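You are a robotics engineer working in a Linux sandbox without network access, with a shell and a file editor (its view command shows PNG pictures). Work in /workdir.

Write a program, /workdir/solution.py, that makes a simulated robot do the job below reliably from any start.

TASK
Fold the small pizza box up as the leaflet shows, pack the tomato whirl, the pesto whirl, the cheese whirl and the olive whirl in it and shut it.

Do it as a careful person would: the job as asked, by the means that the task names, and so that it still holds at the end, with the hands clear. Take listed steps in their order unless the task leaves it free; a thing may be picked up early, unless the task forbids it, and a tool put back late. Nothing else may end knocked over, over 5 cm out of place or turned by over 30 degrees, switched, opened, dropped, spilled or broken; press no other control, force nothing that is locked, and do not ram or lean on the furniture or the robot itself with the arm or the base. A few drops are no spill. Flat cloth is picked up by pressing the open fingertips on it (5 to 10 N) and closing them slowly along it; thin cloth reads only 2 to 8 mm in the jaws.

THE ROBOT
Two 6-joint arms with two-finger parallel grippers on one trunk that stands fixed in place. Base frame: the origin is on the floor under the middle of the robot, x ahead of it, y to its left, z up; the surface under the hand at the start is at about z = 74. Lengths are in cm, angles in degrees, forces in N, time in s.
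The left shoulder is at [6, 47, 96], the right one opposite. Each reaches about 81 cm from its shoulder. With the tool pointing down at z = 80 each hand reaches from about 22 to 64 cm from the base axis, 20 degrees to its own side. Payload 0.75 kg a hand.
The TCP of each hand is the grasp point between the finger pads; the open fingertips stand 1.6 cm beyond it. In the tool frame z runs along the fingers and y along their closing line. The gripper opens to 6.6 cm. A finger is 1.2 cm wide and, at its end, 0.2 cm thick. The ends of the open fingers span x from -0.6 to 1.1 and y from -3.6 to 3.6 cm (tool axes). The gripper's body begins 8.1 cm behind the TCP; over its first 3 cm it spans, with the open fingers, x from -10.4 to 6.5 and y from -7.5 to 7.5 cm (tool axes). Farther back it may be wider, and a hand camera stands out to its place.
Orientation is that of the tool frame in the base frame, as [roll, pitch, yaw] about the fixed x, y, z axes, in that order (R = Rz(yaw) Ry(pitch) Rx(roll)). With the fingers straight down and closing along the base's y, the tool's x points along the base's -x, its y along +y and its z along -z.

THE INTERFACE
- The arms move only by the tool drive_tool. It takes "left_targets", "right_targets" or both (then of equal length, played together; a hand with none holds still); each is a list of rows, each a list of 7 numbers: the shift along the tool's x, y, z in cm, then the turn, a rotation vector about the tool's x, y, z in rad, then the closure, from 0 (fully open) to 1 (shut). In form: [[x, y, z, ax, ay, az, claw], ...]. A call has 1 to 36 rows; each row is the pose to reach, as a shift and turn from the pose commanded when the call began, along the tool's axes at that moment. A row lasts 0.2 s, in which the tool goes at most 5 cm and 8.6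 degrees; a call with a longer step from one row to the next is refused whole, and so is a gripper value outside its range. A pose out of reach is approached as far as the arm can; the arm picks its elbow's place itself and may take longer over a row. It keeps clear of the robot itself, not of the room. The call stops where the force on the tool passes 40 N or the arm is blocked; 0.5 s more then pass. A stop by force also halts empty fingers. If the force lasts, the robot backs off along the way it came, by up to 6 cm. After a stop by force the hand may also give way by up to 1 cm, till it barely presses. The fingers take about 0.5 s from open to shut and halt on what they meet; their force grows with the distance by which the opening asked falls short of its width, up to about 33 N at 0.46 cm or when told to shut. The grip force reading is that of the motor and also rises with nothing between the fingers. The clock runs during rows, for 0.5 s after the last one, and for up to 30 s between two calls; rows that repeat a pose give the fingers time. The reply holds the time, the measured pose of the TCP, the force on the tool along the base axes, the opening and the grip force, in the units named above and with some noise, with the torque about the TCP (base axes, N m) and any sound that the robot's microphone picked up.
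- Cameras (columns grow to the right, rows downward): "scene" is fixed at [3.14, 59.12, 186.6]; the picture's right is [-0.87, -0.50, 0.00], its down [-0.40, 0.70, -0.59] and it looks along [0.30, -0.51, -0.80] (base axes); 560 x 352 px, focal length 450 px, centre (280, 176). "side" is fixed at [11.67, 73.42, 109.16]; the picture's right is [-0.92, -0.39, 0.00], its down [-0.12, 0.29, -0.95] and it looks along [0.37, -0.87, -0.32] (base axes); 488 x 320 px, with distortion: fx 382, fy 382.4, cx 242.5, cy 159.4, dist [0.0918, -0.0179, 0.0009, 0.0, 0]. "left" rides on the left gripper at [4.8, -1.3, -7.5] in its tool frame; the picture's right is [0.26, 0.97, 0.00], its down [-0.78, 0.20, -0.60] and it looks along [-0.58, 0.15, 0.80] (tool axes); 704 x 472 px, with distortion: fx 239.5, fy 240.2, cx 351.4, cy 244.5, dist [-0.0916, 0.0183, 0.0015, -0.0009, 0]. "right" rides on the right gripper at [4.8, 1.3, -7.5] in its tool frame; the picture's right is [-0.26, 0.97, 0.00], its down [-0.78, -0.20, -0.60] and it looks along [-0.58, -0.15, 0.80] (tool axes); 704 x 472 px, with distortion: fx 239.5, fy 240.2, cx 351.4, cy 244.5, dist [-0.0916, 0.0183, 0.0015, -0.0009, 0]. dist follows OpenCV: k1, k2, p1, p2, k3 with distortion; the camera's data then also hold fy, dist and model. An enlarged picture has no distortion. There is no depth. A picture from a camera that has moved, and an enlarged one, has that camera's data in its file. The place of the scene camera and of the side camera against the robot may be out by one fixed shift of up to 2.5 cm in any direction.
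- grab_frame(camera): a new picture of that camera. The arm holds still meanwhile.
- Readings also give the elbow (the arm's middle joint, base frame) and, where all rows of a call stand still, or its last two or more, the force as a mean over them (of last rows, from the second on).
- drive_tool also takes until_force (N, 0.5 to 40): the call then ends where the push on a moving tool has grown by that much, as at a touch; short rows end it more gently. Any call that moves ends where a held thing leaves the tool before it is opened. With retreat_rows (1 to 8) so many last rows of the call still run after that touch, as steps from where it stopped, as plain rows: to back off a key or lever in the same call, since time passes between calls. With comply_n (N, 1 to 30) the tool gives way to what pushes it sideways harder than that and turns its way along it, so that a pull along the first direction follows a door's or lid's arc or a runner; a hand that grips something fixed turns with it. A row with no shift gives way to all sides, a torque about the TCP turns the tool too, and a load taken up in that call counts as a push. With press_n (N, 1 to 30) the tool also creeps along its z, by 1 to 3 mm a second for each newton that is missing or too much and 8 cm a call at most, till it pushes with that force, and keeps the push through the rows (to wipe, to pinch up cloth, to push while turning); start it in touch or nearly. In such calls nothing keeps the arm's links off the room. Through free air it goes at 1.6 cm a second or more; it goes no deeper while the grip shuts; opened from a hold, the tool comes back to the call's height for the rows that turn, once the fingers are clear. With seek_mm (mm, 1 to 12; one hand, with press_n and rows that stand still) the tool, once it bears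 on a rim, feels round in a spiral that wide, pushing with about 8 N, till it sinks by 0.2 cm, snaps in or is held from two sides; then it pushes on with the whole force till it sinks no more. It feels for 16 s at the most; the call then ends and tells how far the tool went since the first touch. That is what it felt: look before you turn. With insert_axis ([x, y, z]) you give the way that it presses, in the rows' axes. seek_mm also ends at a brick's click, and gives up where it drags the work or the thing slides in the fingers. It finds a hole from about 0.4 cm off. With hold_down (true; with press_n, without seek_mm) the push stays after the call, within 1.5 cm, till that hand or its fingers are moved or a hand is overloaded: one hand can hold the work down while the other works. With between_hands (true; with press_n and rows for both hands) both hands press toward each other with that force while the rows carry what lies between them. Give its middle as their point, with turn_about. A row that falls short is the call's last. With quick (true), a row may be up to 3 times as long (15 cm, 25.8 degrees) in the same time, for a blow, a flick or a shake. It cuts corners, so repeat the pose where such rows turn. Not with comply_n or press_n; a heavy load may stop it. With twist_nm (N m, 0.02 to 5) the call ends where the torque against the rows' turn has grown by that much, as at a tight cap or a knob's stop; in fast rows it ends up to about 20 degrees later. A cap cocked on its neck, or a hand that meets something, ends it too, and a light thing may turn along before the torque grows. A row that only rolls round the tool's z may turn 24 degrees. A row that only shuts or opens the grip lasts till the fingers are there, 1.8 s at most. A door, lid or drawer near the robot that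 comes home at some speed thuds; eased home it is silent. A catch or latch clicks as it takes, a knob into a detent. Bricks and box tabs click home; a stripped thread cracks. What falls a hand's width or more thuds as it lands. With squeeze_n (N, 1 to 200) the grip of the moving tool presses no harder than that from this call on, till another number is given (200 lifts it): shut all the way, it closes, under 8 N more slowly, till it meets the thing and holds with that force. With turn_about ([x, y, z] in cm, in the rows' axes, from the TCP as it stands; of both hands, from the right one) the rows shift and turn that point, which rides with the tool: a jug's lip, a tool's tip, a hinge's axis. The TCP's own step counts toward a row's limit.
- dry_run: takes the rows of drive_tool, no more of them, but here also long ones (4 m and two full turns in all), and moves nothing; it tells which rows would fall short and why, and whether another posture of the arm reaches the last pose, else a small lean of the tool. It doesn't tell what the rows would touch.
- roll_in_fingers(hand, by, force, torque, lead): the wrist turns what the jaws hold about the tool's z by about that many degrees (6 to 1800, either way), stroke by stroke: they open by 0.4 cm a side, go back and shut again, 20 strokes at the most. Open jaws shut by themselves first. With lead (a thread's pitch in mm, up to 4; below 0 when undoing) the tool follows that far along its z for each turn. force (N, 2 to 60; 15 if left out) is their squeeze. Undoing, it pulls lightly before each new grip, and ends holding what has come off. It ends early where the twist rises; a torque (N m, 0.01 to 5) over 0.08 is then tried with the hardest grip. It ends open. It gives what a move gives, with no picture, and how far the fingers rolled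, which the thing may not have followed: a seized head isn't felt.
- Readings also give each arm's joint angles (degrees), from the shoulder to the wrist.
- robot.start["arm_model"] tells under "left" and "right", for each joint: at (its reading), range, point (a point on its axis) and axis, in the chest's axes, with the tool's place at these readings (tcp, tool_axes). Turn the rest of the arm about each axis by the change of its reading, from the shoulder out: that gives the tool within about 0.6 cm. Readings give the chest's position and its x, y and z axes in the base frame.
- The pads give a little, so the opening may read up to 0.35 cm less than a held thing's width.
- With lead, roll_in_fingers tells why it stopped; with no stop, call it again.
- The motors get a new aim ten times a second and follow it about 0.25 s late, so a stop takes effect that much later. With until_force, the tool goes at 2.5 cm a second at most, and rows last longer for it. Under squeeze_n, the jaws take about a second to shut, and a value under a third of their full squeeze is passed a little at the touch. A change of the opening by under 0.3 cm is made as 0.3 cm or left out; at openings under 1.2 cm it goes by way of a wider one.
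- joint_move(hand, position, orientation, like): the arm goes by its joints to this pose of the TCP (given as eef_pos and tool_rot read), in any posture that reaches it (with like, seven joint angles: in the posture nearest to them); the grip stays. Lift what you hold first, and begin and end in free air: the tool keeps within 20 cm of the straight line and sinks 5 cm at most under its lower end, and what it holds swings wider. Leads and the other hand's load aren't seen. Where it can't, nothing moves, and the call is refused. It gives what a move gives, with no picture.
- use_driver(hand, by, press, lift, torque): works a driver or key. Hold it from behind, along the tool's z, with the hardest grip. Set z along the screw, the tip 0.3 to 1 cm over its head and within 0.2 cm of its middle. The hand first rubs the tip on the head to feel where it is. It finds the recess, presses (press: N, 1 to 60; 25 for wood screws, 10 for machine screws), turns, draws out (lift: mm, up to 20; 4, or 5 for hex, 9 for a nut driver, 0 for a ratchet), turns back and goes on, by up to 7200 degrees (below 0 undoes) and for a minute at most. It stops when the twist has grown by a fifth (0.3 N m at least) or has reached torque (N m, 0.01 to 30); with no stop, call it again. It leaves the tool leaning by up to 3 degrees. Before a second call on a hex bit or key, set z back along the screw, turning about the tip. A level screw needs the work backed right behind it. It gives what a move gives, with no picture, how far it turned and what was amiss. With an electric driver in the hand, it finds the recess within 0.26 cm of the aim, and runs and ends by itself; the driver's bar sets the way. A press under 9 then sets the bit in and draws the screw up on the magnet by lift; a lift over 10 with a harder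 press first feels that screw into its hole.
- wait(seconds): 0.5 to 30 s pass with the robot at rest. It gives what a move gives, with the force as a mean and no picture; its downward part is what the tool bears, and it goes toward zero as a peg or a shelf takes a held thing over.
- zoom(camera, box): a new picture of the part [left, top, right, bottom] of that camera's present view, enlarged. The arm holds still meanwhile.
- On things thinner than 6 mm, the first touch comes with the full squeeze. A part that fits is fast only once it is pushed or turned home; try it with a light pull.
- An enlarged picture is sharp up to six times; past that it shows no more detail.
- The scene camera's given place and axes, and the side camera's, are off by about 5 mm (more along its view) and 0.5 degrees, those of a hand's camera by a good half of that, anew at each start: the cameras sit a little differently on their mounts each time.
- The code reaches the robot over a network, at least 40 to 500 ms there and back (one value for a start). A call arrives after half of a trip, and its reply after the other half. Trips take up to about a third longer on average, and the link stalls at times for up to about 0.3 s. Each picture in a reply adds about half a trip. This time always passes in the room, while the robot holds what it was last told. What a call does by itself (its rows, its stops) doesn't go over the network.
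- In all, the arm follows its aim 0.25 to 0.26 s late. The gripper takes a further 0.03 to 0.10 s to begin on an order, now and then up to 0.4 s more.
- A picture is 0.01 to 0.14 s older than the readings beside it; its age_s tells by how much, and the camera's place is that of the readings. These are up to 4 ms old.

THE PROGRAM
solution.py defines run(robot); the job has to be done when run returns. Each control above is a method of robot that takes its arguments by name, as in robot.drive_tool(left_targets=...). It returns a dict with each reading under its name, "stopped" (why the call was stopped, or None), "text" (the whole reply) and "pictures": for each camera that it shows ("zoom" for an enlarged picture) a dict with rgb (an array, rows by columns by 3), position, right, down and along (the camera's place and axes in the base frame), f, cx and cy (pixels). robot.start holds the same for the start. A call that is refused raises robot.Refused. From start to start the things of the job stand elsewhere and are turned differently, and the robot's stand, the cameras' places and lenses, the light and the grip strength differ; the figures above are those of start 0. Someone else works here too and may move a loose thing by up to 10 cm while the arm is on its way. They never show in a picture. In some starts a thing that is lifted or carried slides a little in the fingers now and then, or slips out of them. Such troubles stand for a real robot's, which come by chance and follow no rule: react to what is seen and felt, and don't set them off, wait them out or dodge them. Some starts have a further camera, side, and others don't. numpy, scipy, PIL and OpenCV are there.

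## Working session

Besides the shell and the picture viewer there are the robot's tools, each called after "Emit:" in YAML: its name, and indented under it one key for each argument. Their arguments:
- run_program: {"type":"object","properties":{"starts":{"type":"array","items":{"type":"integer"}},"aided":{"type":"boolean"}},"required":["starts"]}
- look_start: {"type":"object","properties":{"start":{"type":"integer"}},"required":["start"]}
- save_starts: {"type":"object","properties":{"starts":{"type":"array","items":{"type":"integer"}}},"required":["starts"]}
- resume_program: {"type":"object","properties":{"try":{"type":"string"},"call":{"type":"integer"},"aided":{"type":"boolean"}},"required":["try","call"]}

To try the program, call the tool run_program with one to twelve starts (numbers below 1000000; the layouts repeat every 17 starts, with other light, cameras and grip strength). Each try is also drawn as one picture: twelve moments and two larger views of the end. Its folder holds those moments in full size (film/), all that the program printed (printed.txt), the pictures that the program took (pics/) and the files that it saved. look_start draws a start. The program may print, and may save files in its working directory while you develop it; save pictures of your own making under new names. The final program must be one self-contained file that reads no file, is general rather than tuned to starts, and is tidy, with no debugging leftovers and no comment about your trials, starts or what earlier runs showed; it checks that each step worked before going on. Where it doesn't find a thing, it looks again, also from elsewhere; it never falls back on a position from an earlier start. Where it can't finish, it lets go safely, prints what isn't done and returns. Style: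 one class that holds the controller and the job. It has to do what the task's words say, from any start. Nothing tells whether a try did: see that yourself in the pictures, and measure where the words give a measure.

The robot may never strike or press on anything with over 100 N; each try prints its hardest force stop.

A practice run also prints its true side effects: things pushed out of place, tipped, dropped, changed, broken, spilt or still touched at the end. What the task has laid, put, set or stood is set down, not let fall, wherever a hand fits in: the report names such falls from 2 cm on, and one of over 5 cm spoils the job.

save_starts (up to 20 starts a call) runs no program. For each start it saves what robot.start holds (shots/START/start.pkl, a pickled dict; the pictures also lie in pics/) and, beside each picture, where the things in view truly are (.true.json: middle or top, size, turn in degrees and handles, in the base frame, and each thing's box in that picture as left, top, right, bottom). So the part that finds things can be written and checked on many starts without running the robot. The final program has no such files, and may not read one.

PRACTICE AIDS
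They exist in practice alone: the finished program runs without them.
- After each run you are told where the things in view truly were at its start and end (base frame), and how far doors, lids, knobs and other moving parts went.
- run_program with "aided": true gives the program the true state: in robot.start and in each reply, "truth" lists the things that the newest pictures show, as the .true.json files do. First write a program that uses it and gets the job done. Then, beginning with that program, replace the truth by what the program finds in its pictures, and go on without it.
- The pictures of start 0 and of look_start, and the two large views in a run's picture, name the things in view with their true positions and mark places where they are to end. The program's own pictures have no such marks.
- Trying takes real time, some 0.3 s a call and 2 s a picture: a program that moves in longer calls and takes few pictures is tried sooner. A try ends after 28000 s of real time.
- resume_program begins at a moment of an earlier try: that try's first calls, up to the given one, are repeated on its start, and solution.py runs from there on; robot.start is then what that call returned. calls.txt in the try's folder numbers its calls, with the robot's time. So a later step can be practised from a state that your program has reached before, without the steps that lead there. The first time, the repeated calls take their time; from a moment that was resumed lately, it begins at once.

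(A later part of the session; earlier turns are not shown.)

```bash
cd /workdir; for d in runs/080* runs/081*; do echo $d; grep -v 'left the tool' $d/log.txt | tail -n +8 | cut -c1-170; done
```

```text
runs/080_start6
   331 hold_sides r at -0.5,3.7,3.5 e -0.5,0.4,-0.2 w4.0/4.0 g0 F-7,-13,26 | rbe=77 rs=92 ls=92 rfe=88 lfe=89
 332 look l ok 61/134  box 35.7,19.0,180 e(-0.4,-0.4,-0) lbe=84/74
   336 roll_strip l at -0.4,-7.7,4.5 e -0.4,0.0,0.3 w2.5/2.5 g2 F-2,4,2 | rfe=90 fr=90 to=57 in=60
   337 roll_strip r at -0.1,3.6,10.9 e -0.1,0.3,-0.9 w6.6/6.6 g0 F7,10,-8 | rbe=80 rs=88 @=36.1,19.3,180
   338 roll_strip l at -0.0,-7.8,3.6 e -0.0,0.0,-0.3 w2.1/2.1 g4 F-1,1,8 | ls=88 fr=88 to=71 in=78 @=35.9,19.3,180
   339 roll_strip l at 0.0,-7.7,3.2 e 0.0,-0.1,-0.1 w2.4/2.4 g1 F-9,6,4 | in=80
   340 roll_strip l at -0.2,-7.3,2.3 e -0.2,0.0,-0.1 w2.7/2.9 g3 F-7,5,6 | in=83 @=35.9,19.2,180
   341 roll_strip l at -0.1,-7.7,1.2 e -0.1,-0.0,-0.1 w3.9/3.9 g2 F-7,7,6 | to=66 in=81 @=35.9,19.6,180
   343 pinch_wall l at 0.1,-7.8,1.0 e 0.1,-0.0,-0.3 w3.2/3.2 g4 F1,1,2 | to=62 in=94 @=35.8,19.4,180 tilt1
   345 pinch_wall l at 0.2,-8.0,1.0 e 0.2,-0.2,-0.3 w2.6/2.8 g2 F8,-6,-6 | in=99 @=35.7,19.6,180 tilt1
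   346 pinch_wall l at 0.2,-8.1,1.1 e 0.2,-0.1,-0.2 w2.4/2.4 g2 F7,-7,-6 | in=102 @=35.7,19.7,180 tilt1
   348 pinch_wall l at 0.3,-8.2,1.1 e 0.3,-0.1,-0.2 w1.9/1.9 g3 F7,-6,-7 | in=106 @=35.6,19.6,180 tilt2
   350 pinch_wall l at 0.2,-8.3,1.1 e 0.2,-0.2,-0.2 w1.5/1.5 g2 F3,-4,-7 | fr=90 in=110
   351 pinch_wall l at 0.2,-8.4,1.2 e 0.2,-0.2,-0.2 w1.4/1.4 g2 F9,-7,-7 | @=35.7,19.6,180 tilt2
   352 pinch_wall l at 0.1,-8.4,1.4 e 0.1,-0.1,-0.1 w0.8/0.0 g19 F8,-6,-6 | to=65 in=115 @=35.8,19.5,180 tilt1
   353 pinch_wall l at 0.4,-8.6,0.5 e 0.4,-0.3,-0.3 w0.8/0.0 g19 F-3,2,22 | to=67 in=113 @=35.5,19.7,180
   354 pinch_wall l at -0.1,-9.5,10.3 e -0.1,0.1,0.3 w6.6/6.6 g0 F-0,-0,-8 | rs=72 ls=82 rfe=81 fr=52 to=37 in=65 lfe=81 @=36.0,20.5,180
 356 look l ok 24/108 [24, 0, 24, 1] box 35.6,20.1,179 e(-0.4,-0.4,-1) fr=50/52 to=41/37 in=63/65 rs=90/72 ls=91/82 lbe=84/75
Traceback (most recent call last):
  File "/workdir/dev.py", line 102, in run
    try: f(robot)
  File "solution.py", line 8, in run
    d.roll_front()
  File "/workdir/job.py", line 1251, in roll_front
    raise Stuck("the tabs aren't in their slots")
job.Stuck: the tabs aren't in their slots

runs/081_start3
   273 hold_sides r at -0.1,3.6,3.8 e -0.1,0.3,0.1 w3.8/4.0 g0 F-4,-9,26 | rs=90 rbe=82 ba=2 rfe=86 fr=35 ls=88 lfe=83 @=35.7,19.3,180 tilt2
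 274 look l ok 49/128  box 35.8,19.3,180 e(0.1,-0.0,-0) 
   275 settle l at 0.0,-16.8,6.3 e 0.0,-0.1,0.0 w2.7/2.7 g0 F3,-0,4 | lbe=82 @=35.7,19.3,180 tilt1
   277 roll_strip l at 0.1,-8.2,3.7 e 0.1,-0.5,-0.5 w2.6/2.5 g1 F-1,4,-6 | ba=0 rfe=89 fr=81 to=-2 lfe=89 in=-3 @=35.8,19.3,179
   278 roll_strip r at 0.2,3.5,11.0 e 0.2,0.2,-0.8 w6.6/6.6 g0 F4,6,-8 | rs=72 ba=2 rfe=81 fr=52 to=0 ls=78 lfe=80 in=0 lbe=84 @=35.8,17.3,179 tilt3
   279 roll_strip l at 0.4,-8.0,3.3 e 0.4,-0.2,-0.6 w2.0/2.1 g0 F-4,4,5 | to=2 in=4 @=35.6,15.6,180 tilt1
   280 roll_strip l at 0.2,-7.8,3.1 e 0.2,-0.1,-0.2 w2.3/2.4 g1 F-10,8,4 | ba=0 fr=58 to=5 in=9 @=35.7,15.5,180
   281 roll_strip l at -0.0,-7.4,2.4 e -0.0,-0.0,-0.1 w2.9/2.9 g2 F-9,7,10 | fr=52 to=7 in=13 @=35.8,15.0,180
   282 roll_strip l at -0.2,-7.3,1.8 e -0.2,0.4,0.5 w4.0/3.9 g2 F-6,5,13 | fr=46 to=13 in=25 @=35.8,14.8,180
   283 pinch_wall l at -0.2,-7.3,1.7 e -0.2,0.4,0.4 w3.3/3.2 g3 F-10,4,12 | fr=43 to=17 in=34 @=35.8,15.0,180
   284 pinch_wall l at -0.2,-7.5,1.8 e -0.2,0.4,0.5 w2.9/2.8 g4 F9,-11,1 | fr=45 in=31 @=35.8,15.3,180
   285 pinch_wall l at -0.2,-7.4,1.9 e -0.2,0.5,0.6 w2.5/2.4 g11 F8,-11,4 | fr=48 in=27 @=35.7,15.4,179
   286 pinch_wall l at -0.2,-7.4,2.0 e -0.2,0.6,0.7 w2.2/1.9 g13 F4,-8,4 | fr=51 in=22 @=35.7,15.5,179
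   287 pinch_wall l at -0.3,-7.5,2.1 e -0.3,0.6,0.8 w2.0/1.5 g14 F9,-12,6 | in=20 @=35.7,15.6,179
   288 pinch_wall l at -0.2,-7.6,2.1 e -0.2,0.7,0.7 w1.9/1.4 g13 F8,-12,5 | @=35.7,15.7,179
   289 pinch_wall l at -0.2,-7.9,2.1 e -0.2,0.4,0.6 w1.9/0.0 g5 F10,-9,-1 | to=14 @=35.8,16.0,179
   290 pinch_wall l at -0.2,-9.7,10.0 e -0.2,-0.1,0.0 w6.6/6.6 g0 F-2,-0,-9 | fr=40 to=5 in=10 @=35.7,16.7,180
 292 look l ok 19/121 [7, 12, 3, 19] box 36.1,17.0,179 e(0.4,0.3,-1) fr=80/40 to=85/5 in=95/10 rs=91/72 rfe=87/80 ls=89/77
 294 look l ok 17/108 [3, 17, 5, 14] box 36.1,17.0,179 e(0.4,0.3,-1) fr=82/40 to=87/5 in=97/10 rs=91/72 rfe=87/80 ls=89/77
   296 seat_tabs l at 1.1,-9.0,3.7 e 1.1,-0.9,-1.7 w6.6/6.6 g0 F2,-2,5 | rfe=67 lfe=74 @=35.8,16.7,179
   297 seat_tabs l at 1.1,-9.1,10.7 e 0.0,-0.1,0.0 w6.6/6.6 g0 F10,-8,-5 | 
 298 look l FAIL 12/121 [6, 12, 6, 10] box 36.1,17.0,179 e(0.3,0.3,0) fr=81/40 to=85/5 in=95/10 rs=91/72 rfe=88/67 ls=88/78 lfe=86/74
Traceback (most recent call last):
  File "/workdir/dev.py", line 102, in run
    try: f(robot)
  File "solution.py", line 8, in run
    d.roll_front()
  File "/workdir/job.py", line 1250, in roll_front
    if not self.seat_tabs():
  File "/workdir/job.py", line 1230, in seat_tabs
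    self.look("left", SHAPES[-2:])
  File "/workdir/job.py", line 707, in look
    raise Stuck("the box isn't where it was expected")
job.Stuck: the box isn't where it was expected
```

```bash
cd /workdir && wc -l p*.py && ls runs | tail -20
```

```text
  107 p0_head.py
  223 p1_arm.py
   99 p2_box.py
  350 p3_see.py
  620 p4_job.py
  181 p5_pack.py
    3 p9_tail.py
 1583 total
072_start6
072_start9
073_start1
073_start6
073_start9
074_start0
074_start1
074_start12
074_start13
074_start15
074_start2
074_start3
074_start6
075_start6
076_start3
077_start6
078_start3
079_start6
080_start6
081_start3
```

```bash
cd /workdir && cat p0_head.py p1_arm.py p2_box.py
```

```text
"""Fold the small pizza box as its leaflet shows, pack the four whirls in it and shut it.

Lengths are in cm, angles in degrees and forces in N. The box frame has its origin under the
middle of the base, x toward the right side wall, y toward the lid and z up.
"""
import re
from contextlib import suppress
from types import SimpleNamespace

import cv2
import numpy as np
from scipy.spatial import ConvexHull
from scipy.spatial.transform import Rotation

HANDS = ("left", "right")
UP = np.array([0.0, 0.0, 1.0])
DOWN = np.diag([-1.0, 1.0, -1.0])

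# The gripper and the arm.
OPEN, HAND, REACH = 6.6, 21.6, 58.5
PARKING = {"left": (34, 36, 96), "right": (32, -28, 98)}
TIP = np.array([0.3, 0.0, 1.6])
FINGER = np.array([[1.56, 1.37, -1.4], [0.99, -0.02, 1.6], [-0.01, -0.03, 1.6], [-1.04, 0.23, -1.4]])
BODY = np.array([[0, 7.5, -8.1], [0, -7.5, -8.1], [6.5, 0, -7], [-10.4, 0, -8.1], [-6, 0, -8.1], [0, 0, -8.1]])
JOINTS = [0, 1, 3, 4, 5, 6]
STICTION = np.array([0.16, 1.08, 0.5, 0.18, 0.28, 0.2])
WEIGHT, WEIGHT_BEHIND = 9.5, 18.4
STIFFNESS = np.array([230.0, 205.0, 300.0, 36.0, 108.0, 36.0])

# The blank: name, parent, a point of the crease, the way out from it, and the right half's outline.
CARD = 0.3
SPINE = [
    ("base", None, (0, 0), (0, 1), [(8.15, -8.65), (8.15, 8.65)]),
    ("front", "base", (0, -8.65), (0, -1), [(8.3, -8.65), (8.3, -13.75)]),
    ("top", "front", (0, -13.75), (0, -1), [(7.9, -13.75), (7.9, -14.5)]),
    ("inner", "top", (0, -14.5), (0, -1),
     [(7.9, -14.5), (7.6, -19.5), (6.2, -19.5), (6.1, -19.8), (2.9, -19.8), (2.8, -19.5)]),
    ("back", "base", (0, 8.65), (0, 1), [(8.15, 8.65), (8.15, 13.75)]),
    ("lid", "back", (0, 13.75), (0, 1), [(7.7, 13.75), (7.7, 14.35), (7.7, 29.3), (7.7, 30.05)]),
    ("flap", "lid", (0, 30.05), (0, 1), [(7.15, 30.05), (6.05, 34.35)]),
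]
PAIRS = [
    ("side", "base", (8.15, 0), (1, 0), [(8.15, -8.33), (13.25, -8.33), (13.25, 8.33), (8.15, 8.33)]),
    ("front ear", "side", (10.8, -8.33), (0, -1),
     [(8.44, -8.33), (13.1, -8.33), (13.1, -12.4), (12.1, -14.35), (8.44, -14.35)]),
    ("back ear", "side", (10.8, 8.33), (0, 1),
     [(8.44, 8.33), (13.1, 8.33), (13.1, 12.15), (12.1, 14.15), (8.44, 14.15)]),
    ("wing", "lid", (7.7, 22), (1, 0),
     [(7.7, 14.35), (8.7, 14.6), (9.6, 15.35), (10.8, 16.8), (12, 19.1), (12, 27.75), (7.7, 29.3)]),
]
SLOT = [(2.65, -8.33), (6.35, -8.33), (6.35, -7.87), (2.65, -7.87)]
SIDES = {"right": 1, "left": -1}

# The strip that becomes the front wall, and its shapes: flat, curled, raised, half up, sprung open and rolled in.
STRIP = ("front", "top", "inner")
SHAPES = [(0, 0, 0), (0, 1, 13), (15, 2, 15), (30, 4, 18), (42, 4, 18), (51, 42, 64), (90, 85, 95)]

# The whirls, the height at which the tray bears them, their places in the box and the way in.
WHIRL_RADIUS, WHIRL_HEIGHT, TRAY = 2.6, 2.2, 0.4
PLACES = [(2.3, 2.5), (-3.9, 2.5), (2.3, -3.7), (-3.9, -3.7)]
ENTRY = -135

# What is estimated: each arm's joint offsets, the box's place and turn, and the angle of each crease.
OFFSETS = {"left": slice(0, 6), "right": slice(6, 12)}
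PLACE, TURN, FOLDS = slice(12, 15), slice(15, 18), slice(18, 33)


class Stuck(Exception):
    """A step could not be done."""


class PizzaBoxJob:
    def __init__(self, robot):
        self.robot = robot
        self.reading = robot.start
        self.table, self.tray, self.clicks = None, None, 0
        self.random = np.random.default_rng(0)
        self.state = np.zeros(FOLDS.stop)
        self.state[PLACE], self.state[TURN] = (40, 10, 74), (0, 0, 180)
        self.spread = np.diag(np.r_[[1.5, 1.5, 1.5, 2.5, 3, 3.5] * 2, 30, 30, 0.3, 0.1, 0.1, 90, [0.2] * 15] ** 2)
        self.build_blank()
        self.arms = {hand: self.build_arm(hand) for hand in HANDS}
        for hand in HANDS:
            self.resume(hand)

    # ------------------------------------------------------------------ geometry

    @staticmethod
    def rot(axis, degrees=1.0):
        return cv2.Rodrigues(np.radians(np.asarray(axis, float) * degrees))[0]

    @staticmethod
    def rotvec(matrix):
        return Rotation.from_matrix(matrix).as_rotvec(degrees=True)

    @staticmethod
    def unit(vector):
        return vector / (np.linalg.norm(vector, axis=-1, keepdims=True) + 1e-9)

    @staticmethod
    def wrap(degrees):
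        return (degrees + 180) % 360 - 180

    def pointing(self, yaw, lean=0.0, toward=0.0):
        """Fingers down and turned by yaw, then leant so that the tips point toward an azimuth."""
        return self.rot(self.rot(UP, toward) @ [0, -1, 0], lean) @ self.rot(UP, yaw) @ DOWN

    # ------------------------------------------------------------------ the arms

    def build_arm(self, hand):
        model = self.reading["arm_model"][hand]
        chest, axes = np.array(self.reading["chest position"]), np.array(self.reading["chest axes"])
        return SimpleNamespace(
            zero=np.array(model["at"])[JOINTS],
            limits=np.array(model["range"])[JOINTS].T,
            points=np.array(model["point"])[JOINTS] @ axes + chest,
            axes=self.unit(np.array(model["axis"])[JOINTS] @ axes),
            tcp=np.array(model["tcp"]) @ axes + chest,
            frame=Rotation.from_matrix((np.array(model["tool_axes"]) @ axes).T).as_matrix(),
            gap=OPEN, mount=np.zeros(6), cast=None, held=None)

    def joints(self, hand):
        return np.array(self.reading[hand + "_joint angles"], float)[JOINTS]

    def forward(self, hand, joints):
        """The fingertips' middle, the tool's axes, and each joint's point and axis."""
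        arm = self.arms[hand]
        turn, shift, points, axes = np.eye(3), np.zeros(3), [], []
        for point, axis, angle in zip(arm.points, arm.axes, joints - arm.zero):
            points.append(turn @ point + shift)
            axes.append(turn @ axis)
            turn = turn @ self.rot(axis, angle)
            shift = points[-1] - turn @ point
        frame = turn @ arm.frame
        return turn @ arm.tcp + shift + frame @ TIP, frame, np.array(points), np.array(axes)

    def eased(self, hand, tip, frame):
        """The tool's axes, leant about the fingertips as far as it takes to keep the wrist in reach."""
        line = tip - self.arms[hand].points[1]
        length = np.linalg.norm(line)
        most = np.arccos(np.clip((length ** 2 + HAND ** 2 - REACH ** 2) / (2 * length * HAND), -1, 1))
        lean = np.degrees(np.arccos(frame[:, 2] @ line / length) - most)
        return self.rot(self.unit(np.cross(frame[:, 2], line)), max(lean, 0)) @ frame

    def inverse(self, hand, tip, frame, seed, margin=0.0):
        """The joint readings at which the hand truly has this pose, and by how much they miss it."""
        low, high = self.arms[hand].limits
        offsets, joints, frame = self.state[OFFSETS[hand]], np.array(seed, float), self.eased(hand, tip, frame)
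        for _ in range(40):
            at, axes_now, points, axes = self.forward(hand, joints + offsets)
            error = np.r_[tip - at, 0.35 * self.rotvec(frame @ axes_now.T)]
            if np.abs(error).max() < 2e-3:
                break
            slope = np.c_[np.radians(np.cross(axes, at - points)), 0.35 * axes].T
            step = slope.T @ np.linalg.solve(slope @ slope.T + 1e-4 * np.eye(6), error)
            joints = np.clip(joints + step * min(1, 17 / np.abs(step).max()), low + margin, high - margin)
        return joints, np.linalg.norm(error)

    def posture(self, hand, goal):
        """Joint angles for a pose, found afresh, and by how much they miss it."""
        arm = self.arms[hand]
        seed = np.array([0.0, 20, 70, 0, 85, 0])
        bearing = [np.degrees(np.arctan2(*(point - arm.points[0])[1::-1]))
                   for point in (self.forward(hand, seed)[0], goal.tip - HAND * goal.frame[:, 2])]
        seed[0] = np.sign(arm.axes[0, 2]) * self.wrap(bearing[1] - bearing[0])
        return min((self.inverse(hand, goal.tip, goal.frame, seed + [0, 0, 0, 0, 0, roll], 3) for roll in (0, 110, -110)),
                   key=lambda found: round(found[1], 1))

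    def strain(self, hand, goals):
        """How awkward a path is: the worst miss, and else how near the wrist comes to the end of its roll."""
        joints, worst = self.posture(hand, goals[0])[0], 0
        for goal in goals:
            joints, miss = self.inverse(hand, goal.tip, goal.frame, joints, 3)
            worst = max(worst, 100 * miss + abs(joints[5]))
        return worst

    def pose(self, hand):
        """Where the fingertips' middle and the tool's axes truly are."""
        return self.forward(hand, self.joints(hand) + self.state[OFFSETS[hand]])[:2]

    def opening(self, hand):
        return self.reading[hand + "_opening"]

    @staticmethod
    def goal(tip=None, frame=None, gap=None, push=(0, 0, 0), finger=0.0, rest=0):
        """A pose and opening to reach, the force to exert there at this place along the jaws, and rows to stay."""
        return SimpleNamespace(tip=tip, frame=frame, gap=gap, push=np.array(push, float), finger=finger, rest=rest)

    def lead(self, hand, joints, wrench=np.zeros(6)):
        """How far the soft joints must be told ahead to bear the hand and exert this force and torque."""
        tip, frame, points, axes = self.forward(hand, joints + self.state[OFFSETS[hand]])
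        wrench = wrench + WEIGHT * np.r_[UP, np.cross(UP, WEIGHT_BEHIND * frame[:, 2])]
        return np.degrees(np.c_[np.cross(axes, tip - points), axes] @ wrench / 100 / STIFFNESS)

    def resume(self, hand):
        """Take up an arm that has been told to stay where it is."""
        arm = self.arms[hand]
        arm.aim, arm.sense, arm.load, arm.gain = self.joints(hand), np.zeros(6), np.zeros(6), 0.8
        tip, frame = self.forward(hand, arm.aim + 0.75 * self.lead(hand, arm.aim))[:2]
        arm.sent = tip - frame @ TIP, frame

    def recover(self, hand):
        """A stop of one hand leaves both told to stay where they are: give the other its push again."""
        other = HANDS[hand == "left"]
        push = self.arms[other].load[:3]
        self.resume(hand)
        self.resume(other)
        if push.any():
            self.move(other, self.goal(push=push))

    def plan(self, hand, goals, step, turn, hold):
        """Rows of joint angles, with the lead that the soft and sticky joints need to get there."""
        arm = self.arms[hand]
        offsets = self.state[OFFSETS[hand]]
        joints, sense, load, gap = arm.aim, arm.sense, arm.load, arm.gap
        tip, frame = self.forward(hand, joints + offsets)[:2]
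        rows, before = [], joints + self.lead(hand, joints, load)
        for goal in goals:
            end_tip = tip if goal.tip is None else np.array(goal.tip, float)
            end_frame = frame if goal.frame is None else goal.frame
            end_gap = gap if goal.gap is None else goal.gap
            swing = self.rotvec(end_frame @ frame.T)
            end_load = np.r_[goal.push, np.cross(end_frame[:, 1] * goal.finger, goal.push)]
            count = int(np.ceil(max(1, np.linalg.norm(end_tip - tip) / step, np.linalg.norm(swing) / turn,
                                    np.linalg.norm(end_load[:3] - load[:3]) / 5)))
            for part in np.arange(1, count + 1) / count:
                at = tip + part * (end_tip - tip)
                wrench = load + part * (end_load - load)
                reached, miss = self.inverse(hand, at, self.rot(swing, part) @ frame, joints)
                if miss > 0.5:
                    raise Stuck(f"the {hand} hand can't reach {np.round(at, 1)}")
                lead = self.lead(hand, reached, wrench)
                sense = np.clip(sense + (reached + lead - before) / 0.15, -1, 1)
                joints, before = reached, reached + lead
                rows.append(SimpleNamespace(aim=joints, sense=sense, load=wrench, gap=gap + part * (end_gap - gap),
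                                            joints=before + STICTION * sense))
            rows += rows[-1:] * goal.rest
            tip, frame, gap, load = end_tip, end_frame, end_gap, end_load
        rows += rows[-1:] * max(hold, int(gap != arm.gap))
        gaps = [arm.gap] + [row.gap for row in rows]
        return [SimpleNamespace(**{**vars(row), "gap": late}) for row, late in zip(rows, gaps)]

    def steps(self, hand, rows):
        """The tool poses to command for these rows, none too far from the one before."""
        queue, (last_tcp, last_frame) = [], self.arms[hand].sent
        for row in rows:
            tip, frame = self.forward(hand, row.joints)[:2]
            shift, swing = tip - frame @ TIP - last_tcp, self.rotvec(frame @ last_frame.T)
            count = int(np.ceil(max(1, np.linalg.norm(shift) / 4.8, np.linalg.norm(swing) / 8.3)))
            for part in np.arange(1, count + 1) / count:
                queue.append((last_tcp + part * shift, self.rot(swing, part) @ last_frame, row))
            last_tcp, last_frame = queue[-1][:2]
        return queue

    def move(self, hand, *goals, step=2.5, turn=6.0, hold=0, carrying=False, **options):
        """Go through the goals. False if the hand was stopped on the way or lost what it was carrying."""
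        arm = self.arms[hand]
        queue = self.steps(hand, self.plan(hand, goals, step, turn, hold))
        while queue:
            chunk, (origin, axes) = queue[:36], arm.sent
            rows = [np.r_[(tcp - origin) @ axes, np.radians(self.rotvec(axes.T @ frame)),
                          np.clip(1 - row.gap / OPEN, 0, 1)].tolist() for tcp, frame, row in chunk]
            self.reading = self.robot.drive_tool(**{hand + "_targets": rows}, **options)
            stopped = self.reading["stopped"]
            self.clicks += self.reading["text"].count("click")
            number = re.search(r"row (\d+)", stopped or "")
            done = min(int(number.group(1)), len(chunk)) if number else len(chunk)
            (tcp, frame, row), queue = chunk[done - 1], queue[done:]
            arm.sent, arm.aim, arm.sense, arm.load, arm.gap = (tcp, frame), row.aim, row.sense, row.load, row.gap
            if stopped:
                self.recover(hand)
                if carrying or "left the tool" not in stopped:
                    return False
                queue = self.steps(hand, [row] + [entry[2] for entry in queue])
        return "out of reach" not in self.reading["text"]

    def go(self, hand, *goals, **options):
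        if not self.move(hand, *goals, **options):
            raise Stuck(f"the {hand} hand was stopped")

    def settle(self, hand, goal, within=0.2):
        """Reach a pose in free air exactly, and learn what pose the arm was truly told."""
        arm, goals = self.arms[hand], []
        change = self.posture(hand, goal)[0] - arm.aim
        start, count = self.pose(hand)[0], int(abs(change[5]) / 60)
        for part in np.arange(1, count + 1) / (count + 1):
            midway = self.forward(hand, arm.aim + part * change + self.state[OFFSETS[hand]])[1]
            goals.append(self.goal(start + part * (goal.tip - start), midway))
        for _ in range(3):
            self.go(hand, *goals, self.goal(goal.tip, goal.frame, goal.gap), turn=8)
            goals = []
            (aimed, aimed_frame), (now, now_frame) = (self.forward(hand, q)[:2] for q in (arm.aim, self.joints(hand)))
            miss, arm.aim = np.linalg.norm(now - aimed), self.joints(hand)
            if miss > 3:
                raise Stuck(f"the {hand} hand is held back")
            tcp, sent = arm.sent
            turned = self.rot(self.rotvec(now_frame @ aimed_frame.T), arm.gain) @ sent
            arm.sent = tcp + (sent - turned) @ TIP + arm.gain * (now - aimed), turned
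            arm.gain = max(0.7 * arm.gain, 0.4)
            if miss < within:
                break

    def travel(self, hand, goal, within=0.6):
        """Go to a pose in free air, over whatever part of the box is in the way."""
        tip, card = self.pose(hand)[0], self.outline()
        apart = np.linalg.norm((card[:, None] - np.linspace(tip, goal.tip, 12))[..., :2], axis=2).min(1)
        clear = (card[:, 2] + np.select([apart < 7, apart < 13], [2.5, -2.5], -99)).max()
        if np.linalg.norm(goal.tip - tip) > 4:
            if tip[2] < clear - 0.5:
                self.go(hand, self.goal(np.r_[tip[:2], clear]))
            if goal.tip[2] < clear - 0.5:
                self.settle(hand, self.goal(np.r_[goal.tip[:2], clear], goal.frame, goal.gap), 3)
        self.settle(hand, goal, within)

    def lift(self, hand, height=10):
        self.go(hand, self.goal(), self.goal(self.pose(hand)[0] + height * UP))

    def park(self, hand):
        place = np.array(PARKING[hand], float)
        if np.linalg.norm(self.pose(hand)[0] - place) > 3:
            self.travel(hand, self.goal(place, DOWN, OPEN), 3)

    def back_off(self, hand):
        """Open the jaws and draw the hand back and up."""
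        tip, frame = self.pose(hand)
        self.arms[hand].gap = self.opening(hand)
        if tip[2] < self.outline()[:, 2].max() + 3:
            self.move(hand, self.goal(gap=min(self.opening(hand) + 2, OPEN), rest=3),
                      self.goal(tip + 5 * (UP - frame[:, 2])), step=1.5, squeeze_n=200)

    # ------------------------------------------------------------------ the box

    def build_blank(self):
        """The panels, a map of which one covers each spot of the flat blank, and points along their edges."""
        panels = [(name, parent, crease, out, np.array(half + [(-x, y) for x, y in half[::-1]], float))
                  for name, parent, crease, out, half in SPINE]
        for side, sign in SIDES.items():
            flip = np.array([sign, 1.0])
            panels += [(f"{side} {name}", f"{side} side" if parent == "side" else parent, flip * crease, flip * out,
                        flip * outline) for name, parent, crease, out, outline in PAIRS]
        self.index = {panel[0]: i for i, panel in enumerate(panels)}
        self.parent = [self.index.get(panel[1], -1) for panel in panels]
        self.crease = np.array([[*panel[2], CARD / 2] for panel in panels])
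        self.outward = np.array([[*panel[3], 0.0] for panel in panels])
        self.hinge = np.cross(self.outward, UP)
        self.carried = np.zeros((len(panels), len(panels)), bool)
        self.sheet = np.full((1200, 600), -1, np.int16)
        for i, panel in enumerate(panels):
            cv2.fillPoly(self.sheet, [np.round((panel[4] + [15, 22]) * 320).astype(np.int32)], i, shift=4)
            if i:
                self.carried[i] = self.carried[self.parent[i]]
                self.carried[i, i] = True
        loops = [(i, panel[4], 1) for i, panel in enumerate(panels)]
        loops += [(0, np.array(SLOT) * [sign, 1], -1) for sign in SIDES.values()]
        rows = []
        for i, corners, solid in loops:
            following = np.roll(corners, -1, 0)
            way = solid * np.sign(np.sum(corners[:, 0] * following[:, 1] - corners[:, 1] * following[:, 0]))
            for start, end in zip(corners, following):
                length, along = np.linalg.norm(end - start), self.unit(end - start)
                out, count = way * np.array([along[1], -along[0]]), round(length / 0.7)
                for k in range(count):
                    point = start + (k + 0.5) / count * (end - start)
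                    other = self.panel_at(point + 0.08 * out)
                    fold = -1 if other < 0 else other if self.parent[other] == i else i if self.parent[i] == other else -1
                    rows.append([i, fold, *point, 0, *along, 0, *out, 0, length / count])
        rows = np.array(rows)
        self.rim = SimpleNamespace(panel=rows[:, 0].astype(int), fold=rows[:, 1].astype(int), point=rows[:, 2:5],
                                   along=rows[:, 5:8], out=rows[:, 8:11], length=rows[:, 11])

    def panel_at(self, flat):
        cell = np.clip(np.round((flat[..., :2] + [15, 22]) * 20), 0, [599, 1199]).astype(int)
        return self.sheet[cell[..., 1], cell[..., 0]]

    def panel_frames(self, state):
        """The turn and shift that take each panel from the flat blank to its place in the room."""
        roll, pitch, yaw = state[TURN]
        turns, shifts = [self.rot([roll, pitch, 0]) @ self.rot(UP, yaw)], [state[PLACE]]
        for i, angle in list(enumerate(state[FOLDS]))[1:]:
            parent = self.parent[i]
            turns.append(turns[parent] @ self.rot(self.hinge[i], angle))
            shifts.append(shifts[parent] + (turns[parent] - turns[i]) @ self.crease[i])
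        return np.array(turns), np.array(shifts)

    def outline(self):
        """Points along the edges of all panels, in the room."""
        turns, shifts = self.panel_frames(self.state)
        return np.einsum("nij,nj->ni", turns[self.rim.panel], self.rim.point) + shifts[self.rim.panel]

    @property
    def yaw(self):
        return self.state[TURN][2]

    def way(self, x, y, z=0.0):
        """A direction of the box frame in the room."""
        return self.rot(UP, self.yaw) @ [x, y, z]

    def spot(self, x, y, z=0.0):
        """A point of the box frame in the room."""
        return self.state[PLACE] + self.way(x, y, z)

    def in_box(self, point):
        """A point of the room in the box frame."""
        return (point - self.state[PLACE]) @ self.rot(UP, self.yaw)

    def placed(self, name, flat, angles=()):
        """Where a point of a panel is, and how the panel is turned, were these creases at these angles."""
        state = self.state.copy()
        for crease, angle in dict(angles).items():
            state[FOLDS.start + self.index[crease]] = angle
        turns, shifts = self.panel_frames(state)
        turn = turns[self.index[name]]
        return turn @ [*flat, CARD / 2] + shifts[self.index[name]], turn

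    def angle(self, *names):
        return sum(self.state[FOLDS][self.index[name]] for name in names)

    def expect(self, name, angle, doubt):
        """Forget what was seen of a crease."""
        i = FOLDS.start + self.index[name]
        self.state[i] = angle
        self.spread[i], self.spread[:, i] = 0, 0
        self.spread[i, i] = doubt ** 2

    def disturb(self, shift=1.0, turn=4.0, folds=0.7):
        """Allow for the box having been touched."""
        folds = folds * np.where(self.state[FOLDS][1:] > 5, 1, 0.2)
        self.spread += np.diag(np.r_[np.zeros(12), shift, shift, 0, 0, 0, turn, 0, folds] ** 2)
```

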